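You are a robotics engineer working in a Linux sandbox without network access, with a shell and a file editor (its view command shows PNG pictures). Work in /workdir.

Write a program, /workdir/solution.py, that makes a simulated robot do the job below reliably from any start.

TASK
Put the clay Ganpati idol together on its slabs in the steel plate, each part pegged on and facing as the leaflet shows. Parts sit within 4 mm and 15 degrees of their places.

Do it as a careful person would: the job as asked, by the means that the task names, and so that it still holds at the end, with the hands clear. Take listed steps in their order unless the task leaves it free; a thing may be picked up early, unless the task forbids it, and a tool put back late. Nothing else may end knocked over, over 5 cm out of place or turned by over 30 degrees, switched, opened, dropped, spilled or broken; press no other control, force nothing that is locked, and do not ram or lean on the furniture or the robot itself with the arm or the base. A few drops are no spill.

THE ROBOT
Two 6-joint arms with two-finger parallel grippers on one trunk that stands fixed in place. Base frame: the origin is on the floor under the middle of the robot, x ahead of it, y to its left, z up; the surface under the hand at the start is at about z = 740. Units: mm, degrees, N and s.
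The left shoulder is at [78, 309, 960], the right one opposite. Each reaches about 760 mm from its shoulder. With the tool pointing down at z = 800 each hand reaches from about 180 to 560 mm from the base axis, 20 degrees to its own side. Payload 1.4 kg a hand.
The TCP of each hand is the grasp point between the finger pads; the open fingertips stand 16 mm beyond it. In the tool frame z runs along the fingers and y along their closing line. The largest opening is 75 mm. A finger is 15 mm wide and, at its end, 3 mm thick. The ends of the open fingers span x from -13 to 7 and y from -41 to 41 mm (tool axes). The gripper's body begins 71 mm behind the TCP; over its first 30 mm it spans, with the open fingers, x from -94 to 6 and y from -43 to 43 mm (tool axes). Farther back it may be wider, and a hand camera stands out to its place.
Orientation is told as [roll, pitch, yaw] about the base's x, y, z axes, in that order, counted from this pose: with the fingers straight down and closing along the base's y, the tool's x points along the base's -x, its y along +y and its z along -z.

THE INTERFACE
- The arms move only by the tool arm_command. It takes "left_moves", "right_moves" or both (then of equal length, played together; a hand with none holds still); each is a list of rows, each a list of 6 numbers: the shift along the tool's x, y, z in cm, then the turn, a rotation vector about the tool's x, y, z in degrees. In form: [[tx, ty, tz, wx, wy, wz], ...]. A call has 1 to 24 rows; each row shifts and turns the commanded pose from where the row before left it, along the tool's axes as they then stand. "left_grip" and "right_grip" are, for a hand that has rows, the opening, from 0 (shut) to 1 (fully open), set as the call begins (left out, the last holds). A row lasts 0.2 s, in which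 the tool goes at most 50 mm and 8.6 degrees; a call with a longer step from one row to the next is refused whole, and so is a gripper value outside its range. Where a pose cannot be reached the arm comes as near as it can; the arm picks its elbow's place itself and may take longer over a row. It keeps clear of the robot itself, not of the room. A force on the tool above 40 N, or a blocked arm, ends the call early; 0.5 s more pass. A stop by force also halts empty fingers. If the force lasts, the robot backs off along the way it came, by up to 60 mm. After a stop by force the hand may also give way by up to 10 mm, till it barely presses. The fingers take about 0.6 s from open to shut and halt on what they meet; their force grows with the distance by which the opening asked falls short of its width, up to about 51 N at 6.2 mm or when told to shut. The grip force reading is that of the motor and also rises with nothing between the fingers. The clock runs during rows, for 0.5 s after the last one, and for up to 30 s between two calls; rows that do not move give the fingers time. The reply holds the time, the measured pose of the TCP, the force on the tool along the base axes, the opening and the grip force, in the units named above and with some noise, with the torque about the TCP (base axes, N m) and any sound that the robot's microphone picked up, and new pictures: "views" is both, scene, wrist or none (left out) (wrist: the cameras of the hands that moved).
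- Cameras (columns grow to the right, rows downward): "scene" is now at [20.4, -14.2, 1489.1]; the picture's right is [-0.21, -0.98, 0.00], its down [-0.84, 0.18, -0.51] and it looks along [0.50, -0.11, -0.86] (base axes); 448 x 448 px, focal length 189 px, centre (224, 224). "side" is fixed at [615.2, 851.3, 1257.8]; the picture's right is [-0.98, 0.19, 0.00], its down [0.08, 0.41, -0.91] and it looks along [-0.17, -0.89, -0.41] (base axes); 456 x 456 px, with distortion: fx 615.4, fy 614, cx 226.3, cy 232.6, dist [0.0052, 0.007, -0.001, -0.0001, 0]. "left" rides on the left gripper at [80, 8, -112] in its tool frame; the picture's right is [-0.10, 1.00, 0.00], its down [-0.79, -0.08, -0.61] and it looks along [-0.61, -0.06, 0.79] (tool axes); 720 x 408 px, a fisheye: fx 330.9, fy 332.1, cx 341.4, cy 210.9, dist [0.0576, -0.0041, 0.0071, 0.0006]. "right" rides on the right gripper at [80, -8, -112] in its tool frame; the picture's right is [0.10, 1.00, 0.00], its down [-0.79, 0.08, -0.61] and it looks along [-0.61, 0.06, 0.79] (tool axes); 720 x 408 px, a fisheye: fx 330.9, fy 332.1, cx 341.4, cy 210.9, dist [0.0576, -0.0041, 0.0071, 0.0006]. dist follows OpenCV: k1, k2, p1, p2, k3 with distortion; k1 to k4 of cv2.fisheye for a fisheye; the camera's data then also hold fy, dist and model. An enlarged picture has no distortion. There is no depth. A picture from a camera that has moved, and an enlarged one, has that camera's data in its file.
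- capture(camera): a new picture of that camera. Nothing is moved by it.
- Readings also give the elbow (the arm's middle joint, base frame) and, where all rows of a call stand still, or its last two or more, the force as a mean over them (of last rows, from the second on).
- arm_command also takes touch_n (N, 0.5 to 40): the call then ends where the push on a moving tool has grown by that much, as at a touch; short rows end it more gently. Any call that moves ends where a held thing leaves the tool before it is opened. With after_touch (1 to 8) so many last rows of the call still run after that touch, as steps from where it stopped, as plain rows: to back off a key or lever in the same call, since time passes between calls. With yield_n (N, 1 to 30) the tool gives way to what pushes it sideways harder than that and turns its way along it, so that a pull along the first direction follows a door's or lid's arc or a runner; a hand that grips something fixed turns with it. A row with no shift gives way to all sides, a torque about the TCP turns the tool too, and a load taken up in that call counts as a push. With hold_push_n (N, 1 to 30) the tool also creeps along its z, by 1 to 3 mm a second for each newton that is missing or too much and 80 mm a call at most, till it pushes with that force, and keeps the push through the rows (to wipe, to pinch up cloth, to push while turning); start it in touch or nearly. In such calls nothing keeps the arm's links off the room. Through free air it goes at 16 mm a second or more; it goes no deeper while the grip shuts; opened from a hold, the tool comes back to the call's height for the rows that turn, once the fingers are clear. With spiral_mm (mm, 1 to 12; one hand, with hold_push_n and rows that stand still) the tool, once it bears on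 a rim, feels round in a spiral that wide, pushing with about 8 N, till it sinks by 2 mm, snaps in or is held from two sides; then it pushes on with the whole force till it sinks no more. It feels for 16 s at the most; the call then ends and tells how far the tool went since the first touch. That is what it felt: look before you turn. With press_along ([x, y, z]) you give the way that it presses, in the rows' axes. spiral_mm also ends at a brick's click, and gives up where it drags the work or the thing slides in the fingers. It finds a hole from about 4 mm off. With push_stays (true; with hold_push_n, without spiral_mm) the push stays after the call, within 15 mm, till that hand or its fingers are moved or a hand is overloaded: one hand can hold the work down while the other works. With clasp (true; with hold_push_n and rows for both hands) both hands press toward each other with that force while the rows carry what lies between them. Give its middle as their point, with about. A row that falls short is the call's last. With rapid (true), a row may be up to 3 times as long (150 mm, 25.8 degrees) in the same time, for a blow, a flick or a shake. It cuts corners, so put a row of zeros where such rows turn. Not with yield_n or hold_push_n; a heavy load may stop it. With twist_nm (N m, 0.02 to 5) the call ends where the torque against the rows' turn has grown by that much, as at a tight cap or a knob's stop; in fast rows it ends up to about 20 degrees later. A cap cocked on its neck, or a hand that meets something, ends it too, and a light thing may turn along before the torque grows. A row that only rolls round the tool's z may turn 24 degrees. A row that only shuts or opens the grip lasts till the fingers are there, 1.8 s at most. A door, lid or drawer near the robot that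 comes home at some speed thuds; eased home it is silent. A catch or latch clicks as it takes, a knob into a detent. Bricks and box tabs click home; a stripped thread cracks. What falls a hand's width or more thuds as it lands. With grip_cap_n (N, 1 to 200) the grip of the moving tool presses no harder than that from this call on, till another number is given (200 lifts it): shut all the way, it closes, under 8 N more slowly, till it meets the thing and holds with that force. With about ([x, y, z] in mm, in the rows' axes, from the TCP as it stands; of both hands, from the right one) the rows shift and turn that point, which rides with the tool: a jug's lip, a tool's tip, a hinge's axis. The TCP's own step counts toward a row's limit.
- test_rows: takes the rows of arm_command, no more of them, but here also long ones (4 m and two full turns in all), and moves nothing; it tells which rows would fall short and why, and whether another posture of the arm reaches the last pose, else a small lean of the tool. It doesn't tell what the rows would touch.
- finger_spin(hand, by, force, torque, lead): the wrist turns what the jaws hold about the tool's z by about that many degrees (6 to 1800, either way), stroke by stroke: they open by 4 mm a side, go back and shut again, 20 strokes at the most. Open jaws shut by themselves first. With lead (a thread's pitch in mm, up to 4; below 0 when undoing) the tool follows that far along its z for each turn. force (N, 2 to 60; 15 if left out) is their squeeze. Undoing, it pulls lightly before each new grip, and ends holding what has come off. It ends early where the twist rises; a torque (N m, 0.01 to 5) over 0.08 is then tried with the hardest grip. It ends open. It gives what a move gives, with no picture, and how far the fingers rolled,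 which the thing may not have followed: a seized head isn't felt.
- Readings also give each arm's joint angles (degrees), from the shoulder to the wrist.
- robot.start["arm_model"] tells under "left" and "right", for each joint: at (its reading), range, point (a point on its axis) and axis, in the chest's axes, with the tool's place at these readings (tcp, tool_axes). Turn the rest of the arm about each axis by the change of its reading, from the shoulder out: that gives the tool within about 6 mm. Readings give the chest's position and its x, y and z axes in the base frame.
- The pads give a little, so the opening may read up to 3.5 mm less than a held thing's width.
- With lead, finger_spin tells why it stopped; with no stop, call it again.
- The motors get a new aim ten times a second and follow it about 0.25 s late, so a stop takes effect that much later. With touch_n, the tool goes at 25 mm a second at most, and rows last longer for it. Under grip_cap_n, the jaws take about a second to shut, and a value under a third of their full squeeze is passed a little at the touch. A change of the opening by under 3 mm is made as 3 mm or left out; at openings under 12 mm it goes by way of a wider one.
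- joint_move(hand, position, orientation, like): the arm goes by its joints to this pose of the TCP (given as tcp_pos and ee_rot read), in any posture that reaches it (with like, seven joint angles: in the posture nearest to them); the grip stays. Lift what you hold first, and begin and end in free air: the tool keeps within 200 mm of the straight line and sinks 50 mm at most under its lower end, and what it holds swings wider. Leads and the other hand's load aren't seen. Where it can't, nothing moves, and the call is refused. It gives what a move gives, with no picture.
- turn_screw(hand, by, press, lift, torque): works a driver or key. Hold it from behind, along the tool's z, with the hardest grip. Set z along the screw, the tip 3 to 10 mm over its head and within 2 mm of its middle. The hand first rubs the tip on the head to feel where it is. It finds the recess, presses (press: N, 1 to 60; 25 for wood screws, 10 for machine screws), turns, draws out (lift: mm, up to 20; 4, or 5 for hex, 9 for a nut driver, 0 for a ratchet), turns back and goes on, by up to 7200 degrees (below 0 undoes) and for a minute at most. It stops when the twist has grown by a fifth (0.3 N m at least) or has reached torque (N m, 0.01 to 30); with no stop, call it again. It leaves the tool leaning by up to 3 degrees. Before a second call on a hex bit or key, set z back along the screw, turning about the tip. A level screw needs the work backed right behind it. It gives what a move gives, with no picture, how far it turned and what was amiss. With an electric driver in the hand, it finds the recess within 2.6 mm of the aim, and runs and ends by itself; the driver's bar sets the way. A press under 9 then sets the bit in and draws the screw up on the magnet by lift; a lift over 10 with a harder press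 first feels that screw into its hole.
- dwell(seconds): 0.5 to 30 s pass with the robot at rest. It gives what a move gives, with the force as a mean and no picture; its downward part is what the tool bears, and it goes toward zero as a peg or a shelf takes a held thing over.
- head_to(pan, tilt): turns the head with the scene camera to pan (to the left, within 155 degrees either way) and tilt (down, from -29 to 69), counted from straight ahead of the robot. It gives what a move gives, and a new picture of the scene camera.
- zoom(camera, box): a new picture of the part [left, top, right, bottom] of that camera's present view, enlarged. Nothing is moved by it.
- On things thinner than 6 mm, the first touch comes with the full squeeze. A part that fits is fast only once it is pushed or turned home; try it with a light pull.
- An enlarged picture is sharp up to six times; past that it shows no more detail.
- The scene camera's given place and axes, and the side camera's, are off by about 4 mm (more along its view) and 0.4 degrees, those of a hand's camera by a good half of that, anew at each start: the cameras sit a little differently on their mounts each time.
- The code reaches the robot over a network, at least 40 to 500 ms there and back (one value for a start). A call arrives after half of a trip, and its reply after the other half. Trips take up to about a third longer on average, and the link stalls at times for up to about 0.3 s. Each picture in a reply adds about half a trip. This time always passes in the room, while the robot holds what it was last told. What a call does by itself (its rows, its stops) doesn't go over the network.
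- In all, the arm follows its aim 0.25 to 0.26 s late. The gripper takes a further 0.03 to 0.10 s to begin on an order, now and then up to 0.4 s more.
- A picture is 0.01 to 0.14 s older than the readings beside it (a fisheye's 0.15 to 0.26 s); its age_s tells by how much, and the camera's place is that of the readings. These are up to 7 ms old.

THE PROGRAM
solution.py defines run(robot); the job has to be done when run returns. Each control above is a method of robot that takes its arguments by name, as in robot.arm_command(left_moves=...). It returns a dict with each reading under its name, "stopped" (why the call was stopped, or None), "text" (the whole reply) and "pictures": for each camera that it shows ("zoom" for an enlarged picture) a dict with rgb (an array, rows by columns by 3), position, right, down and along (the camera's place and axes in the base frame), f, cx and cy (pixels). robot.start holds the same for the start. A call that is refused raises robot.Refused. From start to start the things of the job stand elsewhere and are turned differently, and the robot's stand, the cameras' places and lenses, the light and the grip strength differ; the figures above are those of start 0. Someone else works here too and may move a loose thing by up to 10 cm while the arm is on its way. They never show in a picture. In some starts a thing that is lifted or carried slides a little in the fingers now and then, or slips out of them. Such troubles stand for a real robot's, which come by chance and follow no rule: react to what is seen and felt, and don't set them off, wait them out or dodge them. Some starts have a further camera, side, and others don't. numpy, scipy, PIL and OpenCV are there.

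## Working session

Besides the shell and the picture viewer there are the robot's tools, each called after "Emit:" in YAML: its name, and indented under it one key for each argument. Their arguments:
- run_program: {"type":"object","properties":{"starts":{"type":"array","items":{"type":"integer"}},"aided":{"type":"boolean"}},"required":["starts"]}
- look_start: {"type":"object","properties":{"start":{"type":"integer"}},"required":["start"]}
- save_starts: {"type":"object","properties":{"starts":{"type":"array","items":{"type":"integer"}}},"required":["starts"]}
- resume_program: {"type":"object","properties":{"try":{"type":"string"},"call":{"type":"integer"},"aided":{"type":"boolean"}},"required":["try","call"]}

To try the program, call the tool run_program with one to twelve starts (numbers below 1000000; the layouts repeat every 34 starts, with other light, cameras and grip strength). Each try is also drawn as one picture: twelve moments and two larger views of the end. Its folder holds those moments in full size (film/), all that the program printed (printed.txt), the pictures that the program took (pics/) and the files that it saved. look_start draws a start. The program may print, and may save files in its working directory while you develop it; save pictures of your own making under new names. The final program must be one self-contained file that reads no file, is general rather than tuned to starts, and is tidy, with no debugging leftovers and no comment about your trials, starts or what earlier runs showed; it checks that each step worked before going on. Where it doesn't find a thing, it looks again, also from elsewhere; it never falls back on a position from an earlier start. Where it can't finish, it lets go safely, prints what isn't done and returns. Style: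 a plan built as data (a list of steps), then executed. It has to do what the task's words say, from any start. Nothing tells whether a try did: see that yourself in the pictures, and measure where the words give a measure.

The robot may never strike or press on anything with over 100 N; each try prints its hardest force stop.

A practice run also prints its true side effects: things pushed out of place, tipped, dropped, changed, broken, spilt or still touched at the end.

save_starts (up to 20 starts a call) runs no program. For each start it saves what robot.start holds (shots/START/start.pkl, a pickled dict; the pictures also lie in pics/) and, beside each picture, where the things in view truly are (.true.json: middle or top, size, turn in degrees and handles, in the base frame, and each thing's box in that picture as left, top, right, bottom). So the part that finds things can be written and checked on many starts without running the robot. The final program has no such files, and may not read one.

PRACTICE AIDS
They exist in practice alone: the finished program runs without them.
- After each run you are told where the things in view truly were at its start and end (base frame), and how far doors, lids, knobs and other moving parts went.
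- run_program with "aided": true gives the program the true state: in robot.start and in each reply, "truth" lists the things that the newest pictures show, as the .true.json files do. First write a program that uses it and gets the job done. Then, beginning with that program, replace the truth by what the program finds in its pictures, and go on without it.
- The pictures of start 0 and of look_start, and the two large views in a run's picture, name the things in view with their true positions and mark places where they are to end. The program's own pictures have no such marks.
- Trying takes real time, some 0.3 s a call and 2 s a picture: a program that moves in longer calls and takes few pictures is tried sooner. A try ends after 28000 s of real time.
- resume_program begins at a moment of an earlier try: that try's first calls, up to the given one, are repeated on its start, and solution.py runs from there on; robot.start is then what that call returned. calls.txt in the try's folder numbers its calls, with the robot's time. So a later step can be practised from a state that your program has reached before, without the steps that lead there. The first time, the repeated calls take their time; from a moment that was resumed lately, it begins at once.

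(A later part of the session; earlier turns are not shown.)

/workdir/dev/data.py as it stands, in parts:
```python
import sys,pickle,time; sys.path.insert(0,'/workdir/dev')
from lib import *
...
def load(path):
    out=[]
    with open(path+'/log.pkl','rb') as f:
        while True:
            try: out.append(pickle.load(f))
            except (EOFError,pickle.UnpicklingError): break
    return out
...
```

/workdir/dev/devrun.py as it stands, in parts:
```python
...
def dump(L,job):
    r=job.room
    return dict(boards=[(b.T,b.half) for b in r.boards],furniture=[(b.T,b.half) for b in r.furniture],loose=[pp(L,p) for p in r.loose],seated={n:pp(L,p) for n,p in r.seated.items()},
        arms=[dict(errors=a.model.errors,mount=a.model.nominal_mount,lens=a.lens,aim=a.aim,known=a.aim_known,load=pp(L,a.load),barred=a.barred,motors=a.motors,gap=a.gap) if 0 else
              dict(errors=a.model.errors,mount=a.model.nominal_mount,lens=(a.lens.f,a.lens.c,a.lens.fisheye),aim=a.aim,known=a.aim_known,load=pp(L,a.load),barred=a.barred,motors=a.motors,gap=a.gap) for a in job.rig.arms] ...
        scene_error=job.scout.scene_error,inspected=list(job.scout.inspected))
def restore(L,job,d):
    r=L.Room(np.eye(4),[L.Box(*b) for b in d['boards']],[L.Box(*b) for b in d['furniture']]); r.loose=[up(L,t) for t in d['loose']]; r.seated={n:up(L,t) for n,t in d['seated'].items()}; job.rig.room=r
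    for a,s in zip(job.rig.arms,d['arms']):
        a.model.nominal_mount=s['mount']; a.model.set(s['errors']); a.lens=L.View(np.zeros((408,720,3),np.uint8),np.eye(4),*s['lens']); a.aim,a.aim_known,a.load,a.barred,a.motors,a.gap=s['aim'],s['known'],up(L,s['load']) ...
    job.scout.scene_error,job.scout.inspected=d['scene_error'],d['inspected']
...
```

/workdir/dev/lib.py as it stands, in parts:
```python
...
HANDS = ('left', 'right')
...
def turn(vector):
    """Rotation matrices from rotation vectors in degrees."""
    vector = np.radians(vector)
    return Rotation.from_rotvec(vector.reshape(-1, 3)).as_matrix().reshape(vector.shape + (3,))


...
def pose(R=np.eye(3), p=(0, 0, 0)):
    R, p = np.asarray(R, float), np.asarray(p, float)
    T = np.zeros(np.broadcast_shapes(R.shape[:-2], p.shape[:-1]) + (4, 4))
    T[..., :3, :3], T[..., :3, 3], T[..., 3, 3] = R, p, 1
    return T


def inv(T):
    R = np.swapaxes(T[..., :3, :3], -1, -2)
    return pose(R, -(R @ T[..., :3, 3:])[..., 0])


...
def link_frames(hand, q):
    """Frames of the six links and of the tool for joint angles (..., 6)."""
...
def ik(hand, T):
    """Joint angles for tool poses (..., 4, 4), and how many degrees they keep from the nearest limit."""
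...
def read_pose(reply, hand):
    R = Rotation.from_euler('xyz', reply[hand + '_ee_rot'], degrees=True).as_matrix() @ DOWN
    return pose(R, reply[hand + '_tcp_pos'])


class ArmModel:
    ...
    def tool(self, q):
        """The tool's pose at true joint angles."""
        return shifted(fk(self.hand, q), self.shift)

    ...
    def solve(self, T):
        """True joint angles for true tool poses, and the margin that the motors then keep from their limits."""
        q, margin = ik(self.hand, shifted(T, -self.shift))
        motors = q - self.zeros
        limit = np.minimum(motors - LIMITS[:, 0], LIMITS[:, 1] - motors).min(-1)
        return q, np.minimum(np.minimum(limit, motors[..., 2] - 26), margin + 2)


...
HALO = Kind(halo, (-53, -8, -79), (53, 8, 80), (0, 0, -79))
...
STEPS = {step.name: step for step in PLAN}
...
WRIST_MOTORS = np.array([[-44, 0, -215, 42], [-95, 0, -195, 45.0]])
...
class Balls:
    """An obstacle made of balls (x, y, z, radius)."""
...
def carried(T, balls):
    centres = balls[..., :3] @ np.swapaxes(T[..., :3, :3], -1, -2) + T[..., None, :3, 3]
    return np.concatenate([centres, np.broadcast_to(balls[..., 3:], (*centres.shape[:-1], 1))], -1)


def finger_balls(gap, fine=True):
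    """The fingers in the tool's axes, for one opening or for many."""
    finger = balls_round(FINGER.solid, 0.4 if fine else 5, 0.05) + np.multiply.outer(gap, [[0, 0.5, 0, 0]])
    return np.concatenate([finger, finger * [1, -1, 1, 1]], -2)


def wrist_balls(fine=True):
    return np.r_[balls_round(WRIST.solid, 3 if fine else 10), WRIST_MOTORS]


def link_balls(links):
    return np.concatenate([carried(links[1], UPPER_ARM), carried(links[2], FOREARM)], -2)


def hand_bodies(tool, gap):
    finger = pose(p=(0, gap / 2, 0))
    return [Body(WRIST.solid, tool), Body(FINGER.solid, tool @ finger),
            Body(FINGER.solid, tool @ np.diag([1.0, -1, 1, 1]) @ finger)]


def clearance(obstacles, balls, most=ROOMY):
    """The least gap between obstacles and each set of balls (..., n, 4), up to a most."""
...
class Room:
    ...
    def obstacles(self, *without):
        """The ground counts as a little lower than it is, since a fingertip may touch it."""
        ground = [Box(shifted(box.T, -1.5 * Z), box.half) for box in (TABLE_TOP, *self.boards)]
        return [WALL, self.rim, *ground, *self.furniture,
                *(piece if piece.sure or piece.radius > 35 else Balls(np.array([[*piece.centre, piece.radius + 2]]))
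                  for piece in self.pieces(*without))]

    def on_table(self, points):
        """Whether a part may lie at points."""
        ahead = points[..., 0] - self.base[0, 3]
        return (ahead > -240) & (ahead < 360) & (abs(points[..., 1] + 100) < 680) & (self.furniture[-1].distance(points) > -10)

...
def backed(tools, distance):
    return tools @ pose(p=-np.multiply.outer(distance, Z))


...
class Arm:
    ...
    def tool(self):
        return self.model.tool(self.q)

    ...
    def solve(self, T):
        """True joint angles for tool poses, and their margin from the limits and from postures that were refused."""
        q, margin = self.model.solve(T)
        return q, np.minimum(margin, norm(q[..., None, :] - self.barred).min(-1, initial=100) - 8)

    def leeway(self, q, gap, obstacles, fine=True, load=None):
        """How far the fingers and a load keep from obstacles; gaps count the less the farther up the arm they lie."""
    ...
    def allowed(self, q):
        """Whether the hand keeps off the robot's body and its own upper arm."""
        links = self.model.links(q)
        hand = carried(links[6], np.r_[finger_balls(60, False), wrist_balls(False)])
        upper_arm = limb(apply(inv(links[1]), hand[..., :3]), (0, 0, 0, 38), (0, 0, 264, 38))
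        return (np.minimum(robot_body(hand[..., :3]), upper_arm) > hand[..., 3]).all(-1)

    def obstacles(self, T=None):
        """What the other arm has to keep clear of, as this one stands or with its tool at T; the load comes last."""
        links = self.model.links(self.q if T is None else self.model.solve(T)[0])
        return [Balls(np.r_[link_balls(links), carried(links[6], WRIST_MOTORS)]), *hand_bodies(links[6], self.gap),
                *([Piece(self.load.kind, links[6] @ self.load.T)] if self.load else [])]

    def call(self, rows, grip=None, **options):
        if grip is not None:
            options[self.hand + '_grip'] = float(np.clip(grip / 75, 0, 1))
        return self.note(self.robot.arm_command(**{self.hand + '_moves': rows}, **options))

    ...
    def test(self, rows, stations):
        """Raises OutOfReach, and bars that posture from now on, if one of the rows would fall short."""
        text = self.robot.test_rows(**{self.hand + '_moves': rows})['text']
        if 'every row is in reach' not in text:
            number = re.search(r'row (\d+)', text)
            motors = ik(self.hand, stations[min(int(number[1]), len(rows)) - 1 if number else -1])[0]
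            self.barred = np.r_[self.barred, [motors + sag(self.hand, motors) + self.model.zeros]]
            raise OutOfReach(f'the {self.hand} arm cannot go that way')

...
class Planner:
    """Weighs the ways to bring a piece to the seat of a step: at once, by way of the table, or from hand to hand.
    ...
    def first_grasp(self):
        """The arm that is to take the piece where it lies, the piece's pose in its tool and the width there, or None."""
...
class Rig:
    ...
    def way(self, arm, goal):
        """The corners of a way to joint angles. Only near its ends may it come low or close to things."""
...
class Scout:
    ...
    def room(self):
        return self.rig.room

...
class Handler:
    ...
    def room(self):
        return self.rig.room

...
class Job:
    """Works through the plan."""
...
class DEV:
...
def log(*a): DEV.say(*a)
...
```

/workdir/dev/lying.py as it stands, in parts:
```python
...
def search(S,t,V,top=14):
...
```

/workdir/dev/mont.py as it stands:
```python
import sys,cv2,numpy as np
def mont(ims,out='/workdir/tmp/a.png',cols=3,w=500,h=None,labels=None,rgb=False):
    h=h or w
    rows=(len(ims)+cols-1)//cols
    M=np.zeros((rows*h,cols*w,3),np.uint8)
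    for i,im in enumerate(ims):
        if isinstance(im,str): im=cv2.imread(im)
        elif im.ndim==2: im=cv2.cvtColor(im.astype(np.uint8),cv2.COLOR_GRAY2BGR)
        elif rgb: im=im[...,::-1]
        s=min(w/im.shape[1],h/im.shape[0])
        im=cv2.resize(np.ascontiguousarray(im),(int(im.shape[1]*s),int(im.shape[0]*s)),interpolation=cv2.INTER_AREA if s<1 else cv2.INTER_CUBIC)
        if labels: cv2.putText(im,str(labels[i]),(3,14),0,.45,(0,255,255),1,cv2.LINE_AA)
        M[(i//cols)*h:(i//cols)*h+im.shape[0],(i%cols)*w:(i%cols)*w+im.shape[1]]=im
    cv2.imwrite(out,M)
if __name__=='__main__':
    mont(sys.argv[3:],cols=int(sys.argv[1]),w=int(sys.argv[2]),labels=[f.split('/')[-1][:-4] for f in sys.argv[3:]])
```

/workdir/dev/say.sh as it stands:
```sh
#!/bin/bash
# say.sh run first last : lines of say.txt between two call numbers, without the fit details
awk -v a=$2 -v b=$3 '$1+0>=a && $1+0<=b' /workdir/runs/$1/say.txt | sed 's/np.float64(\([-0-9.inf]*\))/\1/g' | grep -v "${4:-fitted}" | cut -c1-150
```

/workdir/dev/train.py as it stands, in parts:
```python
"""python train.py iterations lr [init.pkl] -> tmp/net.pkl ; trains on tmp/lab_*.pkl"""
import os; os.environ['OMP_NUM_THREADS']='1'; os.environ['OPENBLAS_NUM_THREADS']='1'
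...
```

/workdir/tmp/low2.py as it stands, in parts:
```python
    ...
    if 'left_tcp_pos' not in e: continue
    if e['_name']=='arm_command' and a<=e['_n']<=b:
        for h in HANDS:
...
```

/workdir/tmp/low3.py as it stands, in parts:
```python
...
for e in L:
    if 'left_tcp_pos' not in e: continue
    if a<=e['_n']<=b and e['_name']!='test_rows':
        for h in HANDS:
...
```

View /workdir/tmp/a.png

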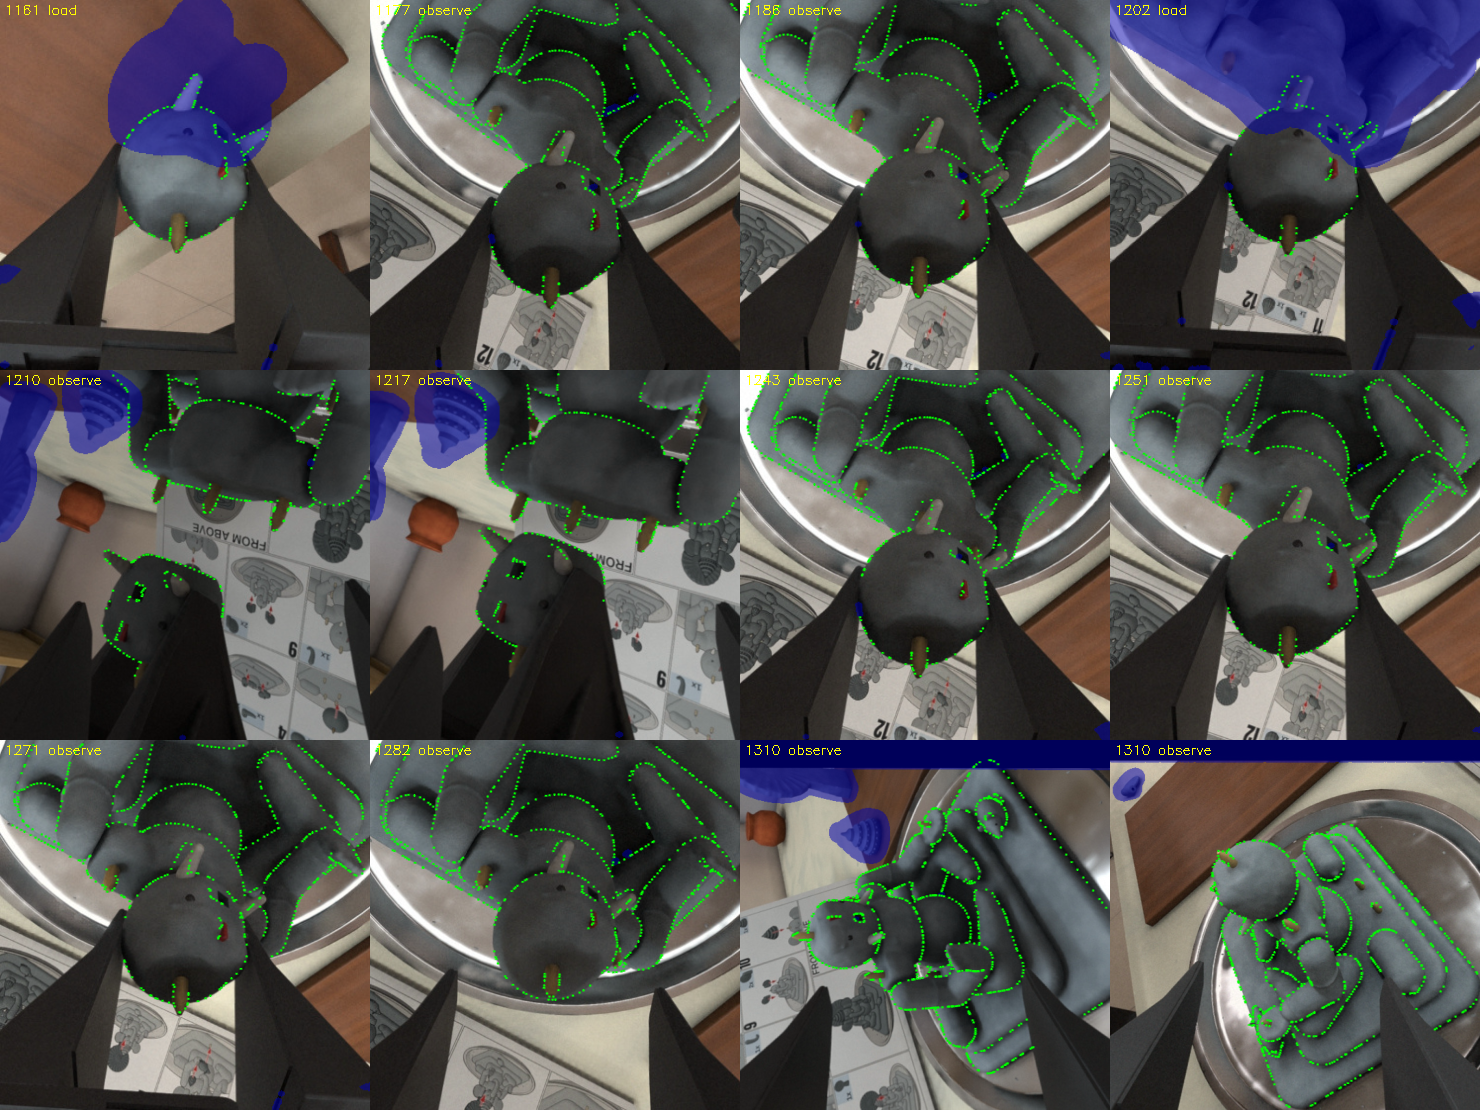

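```bash
cd /workdir && ls runs | grep "015\|016\|017" | tr '\n' ' '; cp dev/lib.py tmp/lib_before.py
export OMP_NUM_THREADS=1 OPENBLAS_NUM_THREADS=1
(for a in "017_start5 2100" "017_start9 1500" "017_start0 901"; do python dev/lab017.py $a; done > tmp/l1.txt 2>&1 &)
(for a in "017_start13 2440" "017_start6 1948" "017_start4 563"; do python dev/lab017.py $a; done > tmp/l2.txt 2>&1 &)
dev/say.sh 017_start13 1785 2440 "fitted\|seen\|direct\|detours\|sighted" | head -90
```

```text
015_start5 015_start9 016_start13 016_start5 016_start9 017_start0 017_start13 017_start4 017_start5 017_start6 017_start9 1785 t2298 shares 0.91 0.74 [1.6 0.4]
1785 t2298 STATE halo cpu 194
1798 t2313 PICK halo right 10 24
1803 t2332 TROUBLE halo the right arm finds no way
1805 t2337 STATE halo cpu 208
1814 t2346 PICK halo right 10 1
1815 t2355 TROUBLE halo the right arm finds no way
1817 t2360 STATE halo cpu 217
1830 t2373 PICK halo right 10 0
1831 t2380 TROUBLE halo the right arm finds no way
1833 t2385 STATE halo cpu 223
1845 t2395 PICK halo right 10 0
1846 t2402 TROUBLE halo the right arm finds no way
1848 t2406 STATE halo cpu 229
1860 t2417 PICK halo right 10 0
1861 t2424 TROUBLE halo the right arm finds no way
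1863 t2429 STATE halo cpu 236
1874 t2439 PICK halo right 10 0
1875 t2446 TROUBLE halo the right arm finds no way
1877 t2451 STATE halo cpu 243
1888 t2463 PICK halo right 10 0
1889 t2470 TROUBLE halo the right arm finds no way
1891 t2474 STATE halo cpu 249
1901 t2484 PICK halo right 10 0
1902 t2490 TROUBLE halo the right arm finds no way
1904 t2496 STATE halo cpu 255
1914 t2505 PICK halo right 10 0
1915 t2512 TROUBLE halo the right arm finds no way
1917 t2517 STATE halo cpu 261
1933 t2531 PICK halo right 10 0
1955 t2565 gripped 10.2 9.0 19.9 [-1.2 -0.2 -1.7]
1962 t2575 load 7 0.75 [-0.  -1.7 -0.1] [ 0.1 -1.4 -2.5] 8.8
1962 t2575 onward [(1.1, 'seat')]
1970 t2583 load 7 0.56 [ 1.4  0.4 -0.6] [-0.7  0.7 -0.2] 8.8
1978 t2593 shares 0.39 0.59 [22.9  6.9  1.3]
1985 t2601 shares 0.35 0.58 [17.2  2.9  0.7]
1993 t2613 TROUBLE halo it does not lie in the fingers as it did
1995 t2615 STATE halo cpu 271
1995 t2615 onward [(1.1, 'seat')]
2003 t2624 load 7 0.59 [ 1.6  0.2 -1.9] [-0.8  0.3 -0.4] 8.8
2013 t2635 shares 0.34 0.58 [25.9  7.8  3.3]
2021 t2644 shares 0.32 0.56 [19.   1.   1.7]
2029 t2657 TROUBLE halo it does not lie in the fingers as it did
2031 t2659 STATE halo cpu 275
2031 t2659 onward [(1.2, 'seat')]
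2036 t2662 load 7 0.54 [ 7.1  0.7 -3.4] [-1.4  7.5 -0.6] 8.8
2036 t2662 TROUBLE halo it has slid in the fingers
2038 t2664 STATE halo cpu 275
2038 t2664 onward [(0.4, 'seat')]
2042 t2666 load 7 0.62 [ 0.2  0.  -0.2] [-0.1 -1.4 -0.1] 8.8
2050 t2671 shares 0.36 0.55 [23.9 10.5  4.3]
2057 t2678 shares 0.36 0.56 [15.   4.5  1.1]
2064 t2689 TROUBLE halo it does not lie in the fingers as it did
2066 t2691 STATE halo cpu 279
2066 t2691 onward [(1.0, 'seat')]
2077 t2703 load 7 0.56 [-1.9 -0.7 -1.8] [-0.2 -2.  -0.2] 8.8
2087 t2715 shares 0.34 0.55 [32.1  9.9  4. ]
2095 t2723 shares 0.35 0.53 [18.1  0.6  1.4]
2101 t2734 TROUBLE halo it does not lie in the fingers as it did
2103 t2735 STATE halo cpu 283
2103 t2735 onward [(1.0, 'seat')]
2107 t2737 load 7 0.53 [ 1.  -0.3 -0.7] [-0.2 -0.  -0.3] 8.8
2113 t2741 shares 0.41 0.57 [25.5  6.3  1.7]
2120 t2749 shares 0.31 0.58 [18.   1.   0.6]
2127 t2761 TROUBLE halo it does not lie in the fingers as it did
2129 t2763 STATE halo cpu 287
2129 t2763 onward [(1.1, 'seat')]
2137 t2772 load 7 0.49 [ 0.1 -0.3 -0.3] [-0.2  1.3 -0. ] 8.8
2147 t2783 shares 0.45 0.49 [32.4  5.   1.9]
2154 t2791 shares 0.37 0.46 [17.1  2.   1.2]
2161 t2802 TROUBLE halo it does not lie in the fingers as it did
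2163 t2803 STATE halo cpu 292
2163 t2803 onward [(1.2, 'seat')]
2173 t2814 load 7 0.58 [ 0.9 -0.5 -1.8] [-0.   0.4  0.1] 8.8
2181 t2823 shares 0.4 0.59 [29.7  4.8  1.2]
2186 t2829 shares 0.34 0.6 [17.9  2.6  0.7]
2193 t2840 TROUBLE halo it does not lie in the fingers as it did
2195 t2842 STATE halo cpu 296
2195 t2842 onward [(1.2, 'seat')]
2203 t2850 load 7 0.57 [ 1.7 -0.2 -1.8] [-0.7  0.7 -0.4] 8.8
2212 t2860 shares 0.47 0.55 [27.3  6.8  2.8]
2218 t2867 shares 0.45 0.52 [18.6  3.2  1. ]
2234 t2890 lowered -0.21
2237 t2891 shares 0.45 0.54 [-0.5  3.4  1. ]
2249 t2907 shares 0.5 0.48 [20.5  1.7  0.6]
2261 t2931 lowered 12.27
2264 t2932 shares 0.49 0.52 [12.7  1.9  0.7]
2274 t2944 shares 0.48 0.51 [18.1  1.   0.2]
2285 t2966 lowered 12.38
2288 t2967 shares 0.55 0.47 [12.7  2.   0.6]
```

```bash
cd /workdir && dev/say.sh 017_start13 2288 2500 "fitted\|seen\|direct\|detours\|sighted\|STATE\|onward" | head -24; python dev/show.py 017_start13 1970 1985 2237 2264; grep -n "def halo" -A12 src/42_shapes.py
```

```text
2288 t2967 shares 0.55 0.47 [12.7  2.   0.6]
2296 t2978 shares 0.47 0.54 [17.5  3.4  1.1]
2307 t2998 lowered 11.63
2310 t2999 shares 0.39 0.56 [12.6  2.3  0.3]
2319 t3011 shares 0.5 0.51 [17.5  0.8  0.3]
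2336 t3035 lowered -0.17
2339 t3036 shares 0.41 0.54 [-0.7  4.8  1.4]
2351 t3054 shares 0.47 0.56 [12.4  3.6  1.1]
2359 t3068 lowered 12.1
2363 t3070 shares 0.48 0.54 [12.6  1.8  0.3]
2370 t3081 TROUBLE halo it does not go onto its peg
2381 t3092 load 7 0.51 [ 1.7 -0.9 -0.6] [ 0.5  1.2 -0.1] 8.8
2391 t3101 shares 0.48 0.47 [30.7  1.1  0.6]
2397 t3108 shares 0.39 0.54 [13.1  5.7  2. ]
2404 t3120 TROUBLE halo it does not lie in the fingers as it did
2414 t3130 load 7 0.54 [ 1.8 -1.4 -1.1] [ 0.4  1.5 -0.9] 8.8
2422 t3140 shares 0.35 0.54 [30.7  1.4  0.9]
2431 t3150 shares 0.34 0.59 [15.5  3.8  0.9]
2438 t3161 TROUBLE halo it does not lie in the fingers as it did
2440 t3162 END cpu 326
95:def halo(p):
96-    p = mirror(p, X)
97-    disc = rounded(3, np.hypot(p[..., 0], p[..., 2] - 27.6) - 52.1, abs(p[..., 1] - 0.4) - 5.1)
98-    stem = outline(p[..., 0], p[..., 2], [(-30, -79), (23.8, -79), (24.0, -58.6), (17.2, -15), (-30, -15)])
99-    return blend(3, disc, rounded(3, stem, abs(p[..., 1]) - 7.6))
100-
101-
102-def slabs(p):
103-    """The two slabs with their pegs; z counts from the table."""
104-    half = mirror(p, X)
105-    x, y, z = np.moveaxis(half, -1, 0)
106-    upper = rounded(7.6, rounded(20.2, x - 85.7, abs(y - 7.4) - 60.8), abs(z - 19) - 8)
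107-    lower = rounded(6.6, rounded(20.3, x - 100.2, abs(y + 5.0) - 85.1), abs(z - 8.1) - 6.7)
```

View /workdir/tmp/a.png

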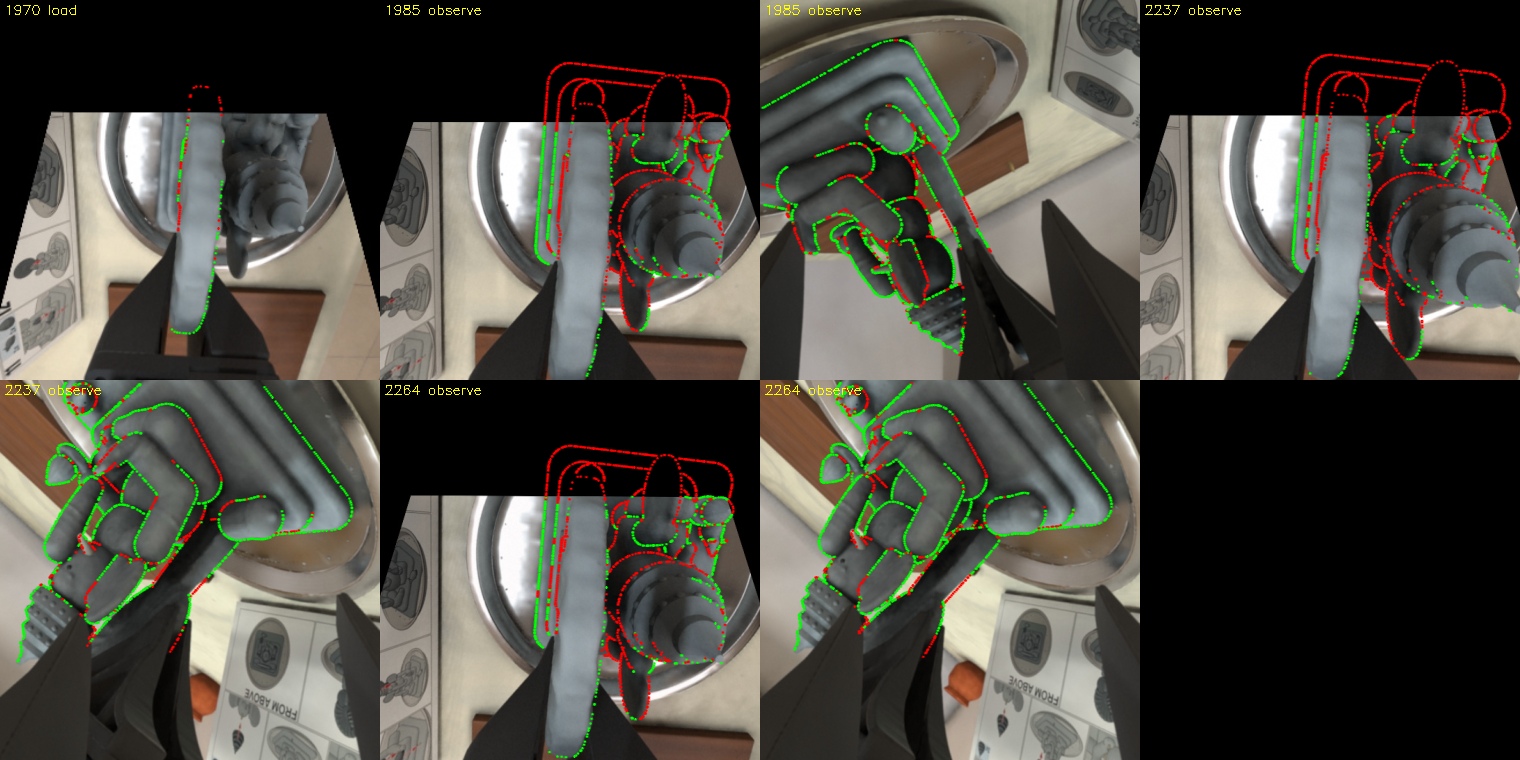

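```bash
cd /workdir && python - <<'E'
import sys,pickle; sys.path.insert(0,'/workdir/dev')
from data import *
import re
for s in (0,4,5,6,9,13):
  with open('runs/017_start%d/log.pkl'%s,'rb') as f:
    n=0
    while True:
        try: e=pickle.load(f)
        except Exception: break
        if e['_n']>2500: break
        t=e.get('text','')
        if e['_name']=='arm_command' and 'reach' in t or (e['_name']=='test_rows' and 'every row' not in t):
            n+=1
            m=re.search(r'.{0,60}(out of reach|row \d).{0,200}',t,re.S)
            if e['_name']=='arm_command' or n<4: print(s,e['_n'],e['_name'],m.group(0).replace('\n',' ')[-230:] if m else t[:100], [np.array(e[h+'_tcp_pos']).round() for h in HANDS] if 'left_tcp_pos' in e else '')
    print(s,n)
E
cat src/40_solids.py | sed -n 95,172p
```

```text
0 0
4 569 arm_command 200.9] right hand out of reach, approached as far as the arm can: row 4 (row 4: the arm would meet the other arm; short by 7.0 mm and 0.0 degrees) right joints allow a turn about the tool's z of: [70.0, 0.0] chest position: [0.1,  [array([380., -40., 844.]), array([ 380., -182.,  810.])]
4 574 test_rows left hand would fall short: row 1, 2, 3 (row 1: the arm would meet the other arm; short by 16.0 mm and 0.0 degrees; another posture of the arm reaches the last pose) 
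4 1200 test_rows ld fall short: row 7, 8 (row 7: the arm would meet the robot's body; short by 9.0 mm and 5.0 degrees; no clear posture reaches the last pose from here; it does with the tool turned by [-7.0, 13.0, 4.0] degrees about the base axes) 
4 6
5 0
6 464 test_rows  fall short: row 14, 15 (row 14: the arm would meet the robot's body; short by 7.0 mm and 3.0 degrees; no clear posture reaches the last pose from here; it does with the tool turned by [-2.0, 15.0, -2.0] degrees about the base axe 
6 465 test_rows  fall short: row 14, 15 (row 14: the arm would meet the robot's body; short by 8.0 mm and 4.0 degrees; no clear posture reaches the last pose from here; it does with the tool turned by [-2.0, 15.0, -2.0] degrees about the base axe 
6 466 test_rows  fall short: row 14, 15 (row 14: the arm would meet the robot's body; short by 8.0 mm and 4.0 degrees; no clear posture reaches the last pose from here; it does with the tool turned by [-2.0, 15.0, -2.0] degrees about the base axe 
6 1574 arm_command 188.9] right hand out of reach, approached as far as the arm can: row 3 (row 3: joint 6 at its end (1 is at the shoulder); short by 3.0 mm and 1.0 degrees) right joints allow a turn about the tool's z of: [0.0, -240.0] chest posit [array([410., -52., 864.]), array([447., -82., 900.])]
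6 5
9 281 test_rows nd would fall short: row 5 (row 5: the arm would meet the other arm; short by 3.0 mm and 1.0 degrees; no clear posture reaches the last pose from here; it does with the tool turned by [4.0, -13.0, 6.0] degrees about the base axes) 
9 1
13 0

    def distance(self, p):
        gap = super().distance(p)
        gap[gap > 8] = self.surroundings.distance(p[gap > 8])
        return gap

    def crossed(self, starts, ways, far, within):
        """Whether rays come nearer to the solid than within, from just past their starts up to a distance."""
        middle = np.einsum('ij,ij->i', self.centre - starts, ways)
        chord = (self.radius + within) ** 2 - norm(self.centre - starts) ** 2 + middle ** 2
        half = np.sqrt(np.maximum(chord, 0))
        at, end = np.maximum(middle - half, 1), np.minimum(middle + half, far)
        hit, going = np.zeros(len(starts), bool), np.flatnonzero(at < end)
        while len(going):
            cell = (starts[going] + at[going, None] * ways[going] - self.low) / self.step
            inner = np.clip(np.rint(cell), 0, self.last)
            gap = self.grid[tuple(inner.astype(int).T)]
            hit[going] = gap < within
            at[going] += np.maximum(np.maximum(gap, norm(cell - inner) * self.step) - within, 2 * self.step)
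            going = going[~hit[going] & (at[going] < end[going])]
        return hit

    def rim(self, eye, spacing):
        """Points and normals, about spacing apart, where the skin turns away from an eye and is not hidden by itself."""
        facing = np.einsum('ij,ij->i', self.normals, eye - self.points)
        a, b = self.pairs[:, (facing[self.pairs[0]] > 0) != (facing[self.pairs[1]] > 0)]
        share = (facing[a] / (facing[a] - facing[b]))[:, None]
        points = self.points[a] + share * (self.points[b] - self.points[a])
        normals = self.normals[a] + share * (self.normals[b] - self.normals[a])
        ways, ahead = unit(eye - points), unit(eye - self.centre)
        cells = np.rint((points - np.outer(points @ ahead, ahead)) / spacing) @ [1, 1009, 1000003]
        bulges = np.einsum('ij,ij->i', self.points[b] - self.points[a], ways) * (facing[b] - facing[a]) > 0
        chosen = np.flatnonzero(bulges)[np.unique(cells[bulges], return_index=True)[1]]
        points, normals, ways = points[chosen], unit(normals[chosen]), ways[chosen]
        seen = ~self.crossed(points + 0.4 * normals, ways, np.inf, -0.3 - self.step / 2)
        return points[seen], normals[seen]


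@dataclass(eq=False)
class Body:
    """A solid at a pose."""
    solid: Solid
    T: np.ndarray

    @property
    def centre(self):
        return apply(self.T, self.solid.centre)

    @property
    def radius(self):
        return self.solid.radius

    def distance(self, points):
        return self.solid.distance((points - self.T[:3, 3]) @ self.T[:3, :3])

    def looms(self, eye):
        """The angle from its middle within which it lies for an eye."""
        share = self.solid.radius / norm(self.centre - eye)
        return np.degrees(np.arcsin(share)) if share < 1 else 180

    def hides(self, points, eye, within=0.8):
        R, p = self.T[:3, :3], self.T[:3, 3]
        return self.solid.crossed((points - p) @ R, unit(eye - points) @ R, norm(eye - points) - 35, within)

    def rim(self, eye, others=(), spacing=1.5, view=None):
        """Its outline from an eye as far as the others leave it in view: points, and normals square to the sight."""
        points, normals = self.solid.rim(apply(inv(self.T), eye), spacing)
        points, normals = apply(self.T, points), normals @ self.T[:3, :3].T
        if view:
            seen = view.shows(view.project(points), 4)
            points, normals = points[seen], normals[seen]
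        for other in others:
            apart = angle(other.centre - eye, self.centre - eye)
            if other is not self and apart < self.looms(eye) + other.looms(eye):
                seen = ~other.hides(points, eye)
                points, normals = points[seen], normals[seen]
        ways = unit(eye - points)
        return points, unit(normals - ways * np.einsum('ij,ij->i', normals, ways)[:, None])
```

```bash
cd /workdir && grep -n "def finger" -A22 src/42_shapes.py; python - <<'E'
import sys,pickle; sys.path.insert(0,'/workdir/dev')
from data import *
def upto(s,n):
    out=[]
    with open('runs/017_start%d/log.pkl'%s,'rb') as f:
        while True:
            e=pickle.load(f)
            if e['_n']>n: return out
            if 'left_tcp_pos' in e or e['_name']=='test_rows': out.append(e)
def gaps(T,G):
    r=[]
    for a,b in (HANDS,HANDS[::-1]):
        B=hand_bodies(T[b],G[b]); lk=link_frames(b,ik(b,T[b])[0]); la=link_frames(a,ik(a,T[a])[0])
        for n,balls in (('fing',carried(T[a],finger_balls(G[a]))),('wrist',carried(T[a],wrist_balls()[:-2])),('mot',carried(T[a],WRIST_MOTORS)),('link',link_balls(la))):
            r.append((a[0],n,[int(clearance([o],balls,200)) for o in (B[0],B[1],B[2],Balls(carried(T[b],WRIST_MOTORS)),Balls(link_balls(lk)))]))
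    return r[:4]
for s,n in ((4,569),(9,281)):
    L=upto(s,n); e=[x for x in L if 'left_tcp_pos' in x][-1]; T={h:read_pose(e,h) for h in HANDS}; G={h:e[h+'_finger_gap'] for h in HANDS}
    if L[-1]['_name']=='test_rows':
        h=[h for h in HANDS if h+'_moves' in L[-1]['_args']][0]
        for r in L[-1]['_args'][h+'_moves'][:5]: T[h]=T[h]@pose(turn(np.array(r[3:])),10*np.array(r[:3]))
    print(s,n,G); [print(' ',g) for g in gaps(T,G)]
    print(' right tool in left frame',(inv(T['left'])@T['right'])[:3].round(2).tolist())
E
```

```text
114:def finger(p):
115-    """A finger whose pad lies at y = 0."""
116-    x, y, z = np.moveaxis(p, -1, 0)
117-    side = outline(x, z, [(7.0, 16.0), (-4.0, 16.0), (-47.0, -29.0), (-66.0, -44.0), (-85, -50), (-94, -53), (-94, -62),
118-                          (7.0, -62)])
119-    back = outline(y, z, [(0, 16), (3.0, 16), (6.5, -8), (22.0, -52), (22.0, -62), (0, -62)])
120-    return rounded(0.3, side, back)
121-
122-
123-def wrist(p):
124-    """The gripper's body with its camera."""
125-    motor = rounded(3, np.hypot(p[..., 0] + 44, p[..., 1]) - 29, abs(p[..., 2] + 135) - 52)
126-    return union(block(p, (-44, 0, -74), (50, 44, 12), 2), motor, block(p, (-80, 0, -97), (12, 20, 12), 2),
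127-                 limb(p, (-20, 0, -123, 5), (88, 0, -123, 5)), block(p, (88, 0, -122), (17, 22, 17), 5))
4 569 {'left': 75.0, 'right': 45.6}
  ('l', 'fing', [26, 67, 95, 14, 56])
  ('l', 'wrist', [46, 109, 126, 34, 69])
  ('l', 'mot', [94, 151, 200, 94, 121])
  ('l', 'link', [96, 200, 200, 115, 143])
 right tool in left frame [[0.63, 0.69, 0.37, -35.31], [-0.75, 0.4, 0.52, -7.22], [0.21, -0.6, 0.77, 140.69]]
9 281 {'left': 22.5, 'right': 42.4}
  ('l', 'fing', [76, 79, 124, 124, 95])
  ('l', 'wrist', [85, 117, 150, 109, 86])
  ('l', 'mot', [137, 200, 200, 156, 39])
  ('l', 'link', [147, 200, 200, 167, 83])
 right tool in left frame [[-0.77, -0.49, 0.41, 72.1], [0.32, -0.85, -0.41, 133.94], [0.55, -0.19, 0.81, 112.16]]
```

```bash
cd /workdir && cat > dev/off.py <<'E'
"""Offline: job_at(run, call) restores the job as it stood at the last STATE before a call."""
import sys; sys.path.insert(0,'/workdir/dev')
from data import *
import lib, devrun
class Fake:
    Refused=RuntimeError
    def __init__(s): s.start=pickle.load(open('/workdir/shots/0/start.pkl','rb'))
def job_at(run,n):
    last=None
    with open('/workdir/runs/%s/log.pkl'%run,'rb') as f:
        while True:
            try: e=pickle.load(f)
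            except Exception: break
            if e['_n']>n: break
            if e['_name']=='state': last=e
    job=Job(Fake()); devrun.restore(lib,job,last['state']); return job,STEPS[last['step']]
lib.DEV.say=lambda *a:print(*a); lib.DEV.keep=lambda *a:None
E
cat > tmp/h1.py <<'E'
import sys; sys.path.insert(0,'/workdir/dev')
from off import *
job,step=job_at('017_start13',1820); rig=job.rig; room=job.room
piece=[p for p in room.loose if p.kind is HALO][0]; print(piece.centre,piece.sure,[p.kind.shape.__name__ for p in room.loose])
pl=Planner(rig.arms,room,step,piece,2.); arm,g,w=pl.first_grasp(); tool=piece.T@inv(g); print(tool.round(1),w)
arm.gap=w+12; q=arm.solve(backed(tool,50))[0]; print(q,arm.q,arm.solve(backed(tool,50))[1])
ob=rig.obstacles(arm)
for b in (0,18,50,60,80): qq=arm.solve(backed(tool,b))[0]; print(b,arm.leeway(qq[None],arm.gap,ob),arm.allowed(qq[None]),room.on_table(backed(tool,b)[:3,3]),[ (type(o.thing).__name__,arm.leeway(qq[None],arm.gap,[o]).round(1)) for o in ob if arm.leeway(qq[None],arm.gap,[o])[0]<12])
t=time.time(); print(rig.way(arm,q),time.time()-t)
E
python tmp/h1.py 2>&1 | cut -c1-220; cat tmp/l1.txt tmp/l2.txt
```

```text
[ 534.7 -499.   830.7] True ['halo']
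direct [(np.float64(12.5), 'right')]
detours left 0 []
detours right 75 [(np.float64(41.7), 'rest'), (np.float64(13.3), 'rest'), (np.float64(11.1), 'rest')]
[[  -0.    -1.    -0.   535.4]
 [  -0.9    0.    -0.4 -497.5]
 [   0.4    0.    -0.9  860.8]
 [   0.     0.     0.     1. ]] 10.200692042064455
[ -8.5  49.4  58.2  69.4 -23.8 -98.6] [-12.1  25.8  97.4  32.4 -28.1  75. ] 17.04116589506826
0 [2.7] [ True] True [('Piece', array([2.7]))]
18 [3.4] [ True] True [('Piece', array([3.4]))]
50 [4.7] [ True] True [('Piece', array([4.7]))]
60 [4.7] [ True] True [('Piece', array([4.7]))]
80 [16.] [ True] True []
None 6.954188585281372
017_start5 265 155s
```

```bash
cd /workdir && sleep 420; cat tmp/l1.txt tmp/l2.txt; cat src/48_survey.py | sed -n 1,146p
```

```text
017_start5 265 155s
017_start9 186 105s
017_start0 89 43s
017_start13 329 277s
017_start6 239 116s
017_start4 55 28s
# ======================================================================== what stands on the table

BOARD = TABLE + 12


@dataclass(eq=False)
class Box:
    T: np.ndarray
    half: np.ndarray

    @property
    def centre(self):
        return self.T[:3, 3]

    @property
    def radius(self):
        return norm(self.half)

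    @classmethod
    def standing(cls, centre, size, yaw, top):
        return cls(pose(rot(Z, yaw), (*centre, top - 100)), np.array([size[0] / 2, size[1] / 2, 100]))

    def distance(self, points):
        return block((points - self.T[:3, 3]) @ self.T[:3, :3], 0, self.half)


def level_at(boards, points):
    """The height of the table, or of the last of the boards, under points."""
    level = np.full(np.shape(points)[:-1], TABLE)
    for board in boards:
        level[board.distance(points * np.array([1, 1, 0]) + Z * TABLE) < 0] = board.centre[2] + board.half[2]
    return level


def blobs(mask, least):
    """The connected pieces of a mask that have so many pixels at least, the largest first."""
    _, labels, stats, _ = cv2.connectedComponentsWithStats(np.uint8(mask))
    sizes = stats[:, cv2.CC_STAT_AREA]
    return (labels == k for k in np.argsort(-sizes) if k and sizes[k] >= least)


def pixels_of(mask):
    return np.argwhere(mask)[:, ::-1] + 0.5


def grown(mask, pixels):
    """A mask widened, or narrowed by a negative number."""
    disc = cv2.getStructuringElement(cv2.MORPH_ELLIPSE, (2 * int(abs(pixels) + 0.5) + 1,) * 2)
    return (cv2.dilate if pixels > 0 else cv2.erode)(np.uint8(mask), disc) > 0


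def marked(view, uv):
    mask = np.zeros(view.rgb.shape[:2], bool)
    mask[tuple(uv[view.shows(uv, 0)].astype(int).T[::-1])] = True
    return mask


def silhouette(body, view, margin=0.0):
    mask, scale = marked(view, view.project(apply(body.T, body.solid.points))), view.scale(body.centre)
    return grown(grown(mask, (margin + 1) * scale), -scale) if mask.any() else mask


def mosaic(tiles, whole, low, high):
    """Enlarged pictures from one eye, matched in brightness to the whole one, as one that looks straight down."""
    eye, scale = whole.eye, 1.2
    size = np.int32(scale * np.subtract(high, low))
    plan = View(np.zeros((*size, 3), np.uint8), pose(frame(-Z, -Y), eye), scale * (eye[2] - TABLE),
                scale * (np.array(high) - eye[:2])[::-1])
    total, weights = np.zeros((*size, 3), np.float32), np.full((*size, 1), 1e-6, np.float32)
    for tile in tiles:
        height, width = tile.rgb.shape[:2]
        uv = np.dstack(np.meshgrid(np.linspace(20, width - 20, 25), np.linspace(20, height - 20, 25)))
        gain = np.median((sample(whole.rgb, whole.project(eye + 500 * tile.rays(uv))) + 1.0) / (sample(tile.rgb, uv) + 1.0),
                         (0, 1))
        weight = plan.repaint(tile, np.float32(np.outer(np.hanning(height), np.hanning(width)) ** 2))[..., None]
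        total += plan.repaint(tile) * np.float32(gain) * weight
        weights += weight
    total /= weights
    plan.rgb = np.uint8(np.minimum(total * (165 / np.percentile(total[::8, ::8].mean(2), 70)), 255))
    return plan


def find_base(plan):
    """The slabs' pose: they are the largest oblong of clay. Its height tells by how much the camera's is off."""
    found = []
    for blob in itertools.islice(blobs(grown(grown(plan.clay > 0.5, 8), -8), 15000), 4):
        centre, size, yaw = cv2.minAreaRect(np.float32(plan.on_level(pixels_of(blob), TABLE + 15)[:, :2]))
        if 140 < min(size) and max(size) < 260:
            close = plan.facing(np.array([*centre, TABLE]), 170, 1.3)
            for half_turn in (0, 180):
                T = pose(rot(Z, yaw + half_turn + 90 * (size[0] < size[1])), (*centre, TABLE))
                chain = loosely(T, T[:3, 3], (0, 0, 8), (15, 15, 7))
                shots = [Shot(close, (), {SLABS: (SLABS.solid, chain)})]
                slide(shots, chain[1], (20, 20, 0))
                fit(shots, (6, 5, 4, 3, 2, 1.5), 2.5)
                found.append((agreement(shots, SLABS)[0], end_of(chain)))
                log('base', found[-1][0], found[-1][1][:3, 3])  # dev
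    share, T = max(found, key=lambda entry: entry[0], default=(0, None))
    return T if share > 0.3 else None


def find_furniture(plan, base):
    """The boards, and boxes round what else is in the way: pegs and post on the boards, cloth, pots, the leaflet."""
    def footprint(mask, level):
        return cv2.minAreaRect(np.float32(plan.on_level(pixels_of(mask), level)[:, :2]))

    r, g, b = np.moveaxis(np.log(cv2.GaussianBlur(plan.rgb, (0, 0), 1) + np.float32(8)), 2, 0)
    clay = grown(plan.clay > 0.5, 3)
    plate = cv2.circle(np.zeros(clay.shape, np.uint8), np.int32(plan.project(base[:3, 3] + 12 * Z)), 190, 1, -1) > 0
    ground = np.median((r - g)[plan.rgb.any(2) & (r > 4.6)])
    ruddy = grown(grown((r - g > ground + 0.2) & ~plate, -2), 2)
    boards, others, on_board = [], [], np.zeros(clay.shape, np.uint8)
    for blob in blobs(grown(grown(ruddy, 5), -5), 1500):
        centre, size, yaw = footprint(blob, BOARD - 4)
        if min(size) > 120 and blob.sum() > 0.7 * 1.44 * size[0] * size[1] and np.median((g - b)[blob]) > 0.12:
            boards.append(Box.standing(centre, size, yaw, BOARD))
            cv2.fillConvexPoly(on_board, cv2.convexHull(np.int32(pixels_of(blob))), 1)
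        elif min(size) > 35 and centre[0] > base[0, 3] - 200:
            others.append(Box.standing(*footprint(blob, TABLE + 10), TABLE + 55))
    tan = grown(on_board, -3) & ~clay & (g - b > 0.25) & (g > np.median(g[on_board > 0]) + 0.2) & ~ruddy
    for blob in blobs(tan, 15):
        points = plan.on_level(pixels_of(blob), BOARD)[:, :2]
        away = unit(points.mean(0) - plan.eye[:2])
        foot = points[points @ away < (points @ away).min() + 6].mean(0)
        tall = blob.sum() > 250
        others.append(Box.standing(foot + 10 * away * tall, (26, 26) if tall else (6, 6), np.degrees(np.arctan2(*base[1::-1, 0])),
                                   BOARD + (84 if tall else 12)))
    ink = cv2.morphologyEx(g, cv2.MORPH_BLACKHAT, np.ones((7, 7), np.uint8)) > 0.1
    ink &= ~(plate | grown(clay | ruddy | (on_board > 0) | ~plan.rgb.any(2), 7))
    return boards, [*others, find_leaflet(plan.on_level(pixels_of(ink), TABLE), base)]


def find_leaflet(ink, base):
    """A box behind the leaflet, which leans back: its foot is a long line of ink with bare table before it."""
    found = []
    for yaw in np.arange(-24, 24, 0.5):
        T = base @ pose(rot(Z, yaw))
        cells = np.histogram2d(*apply(inv(T), ink).T[:2], (np.arange(-320, 324, 4), np.arange(110, 330, 2)))[0] > 0
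        line = (cells[:, :-1] | cells[:, 1:]).sum(0)
        for k in range(12, 75):
            found.append((line[k] - 2 * line[k - 12:k - 5].mean(), T @ pose(p=(0, 111 + 2 * k, 0)), cells[:, k - 1:k + 20]))
    _, T, cells = max(found, key=lambda entry: entry[0])
    inked = np.convolve(np.minimum(cells.sum(1), 3) - 0.5, np.ones(104), 'valid')
    return Box(T @ pose(rot(X, -34), (4 * inked.argmax() - 112, -8, 0)) @ pose(p=(0, 100, 130)), np.array([228, 100, 200]))
```

```bash
cd /workdir && ls -la tmp/lab_017* && cp tmp/net.pkl tmp/net2.pkl && python - <<'E'
import pickle,numpy as np,re
old=[(4,12),(12,12),(12,16),(16,16),(16,24),(24,24),(24,24),(24,24),(24,24),(24,16),(16,12),(12,12),(12,5)]
new=[(4,16),(16,16),(16,24),(24,24),(24,32),(32,32),(32,32),(32,32),(32,32),(32,24),(24,16),(16,16),(16,5)]
P=pickle.load(open('tmp/net2.pkl','rb')); g=np.random.default_rng(0); Q=[]
for k,((i,o),(I,O)) in enumerate(zip(old,new)):
    w=np.float32(g.normal(size=(3,O,3,I))*np.sqrt(.8/9/I)); w[:,:o]*=.02; w[:,:o,:,:i]=P[2*k]; b=np.zeros(O,np.float32); b[:o]=P[2*k+1]; Q+=[w,b]
pickle.dump(Q,open('tmp/wide0.pkl','wb'))
s=open('dev/train.py').read(); s=re.sub(r'LAY=\[.*\]\n','LAY='+str(new).replace(' ','')+'\n',s,1); open('dev/train.py','w').write(s)
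import glob,collections
c=collections.Counter()
for f in sorted(glob.glob('tmp/lab_*.pkl')):
    D=pickle.load(open(f,'rb'))
    if '017_13' in f: D=[L for L in D if L['n']<1790 or (L['what']=='confirm')]; pickle.dump(D,open(f,'wb'))
    for L in D: c[f[8:11],L.get('what',L['h'])]+=L.get('weight',2.5 if L['h']=='scene' else 1.)
print(c)
E
free -m
```

```text
-rw-r--r-- 1 agent agent  4360838 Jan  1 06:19 tmp/lab_017_0.pkl
-rw-r--r-- 1 agent agent 25191967 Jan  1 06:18 tmp/lab_017_13.pkl
-rw-r--r-- 1 agent agent  2250627 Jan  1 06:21 tmp/lab_017_4.pkl
-rw-r--r-- 1 agent agent 14555460 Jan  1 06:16 tmp/lab_017_5.pkl
-rw-r--r-- 1 agent agent 14830521 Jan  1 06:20 tmp/lab_017_6.pkl
-rw-r--r-- 1 agent agent 12151779 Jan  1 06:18 tmp/lab_017_9.pkl
Counter({('007', 'left'): 918.0, ('007', 'right'): 908.0, ('017', 'observe'): 812.8000000000062, ('007', 'scene'): 270.0, ('010', 'hand'): 263.49999999999926, ('017', 'load'): 202.7999999999995, ('017', 'confirm'): 167.99999999999912, ('017', 'sight'): 106.7999999999997, ('012', 'hand'): 59.19999999999992})
               total        used        free      shared  buff/cache   available
Mem:            3984         418        3339          13         490        3566
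Swap:              0           0           0<stdin>:8: DeprecationWarning: 'count' is passed as positional argument
```

```bash
cd /workdir && grep -rhs "train.py [0-9]" /tmp/bash_jobs.*/*/cmd* 2>/dev/null | head -5; ls /tmp/bash_jobs.*/ | wc -l; ls tmp/*.txt tmp/*.log 2>/dev/null | tr '\n' ' '; tail -n 22 tmp/train*.* 2>/dev/null | cut -c1-60 | tail -24
```

```text
1
tmp/l1.txt tmp/l2.txt tmp/o1.txt tmp/o2.txt tmp/tr.txt 
```

```bash
cd /workdir && cat tmp/tr.txt | awk 'NR%3==1'; (python dev/train.py 26000 0.008 tmp/wide0.pkl > tmp/tr2.txt 2>&1 &); sleep 400; cat tmp/tr2.txt; free -m | head -2
```

```text
450 53s [0.1019 0.491 ]
1800 209s [0.1036 0.4991]
3150 348s [0.0922 0.4758]
4500 486s [0.0953 0.452 ]
5850 621s [0.0688 0.415 ]
7200 765s [0.0593 0.3892]
8550 916s [0.0478 0.3657]
1300 286s [0.081  0.4757]
               total        used        free      shared  buff/cache   available
Mem:            3984         919        2927          13         401        3064
```

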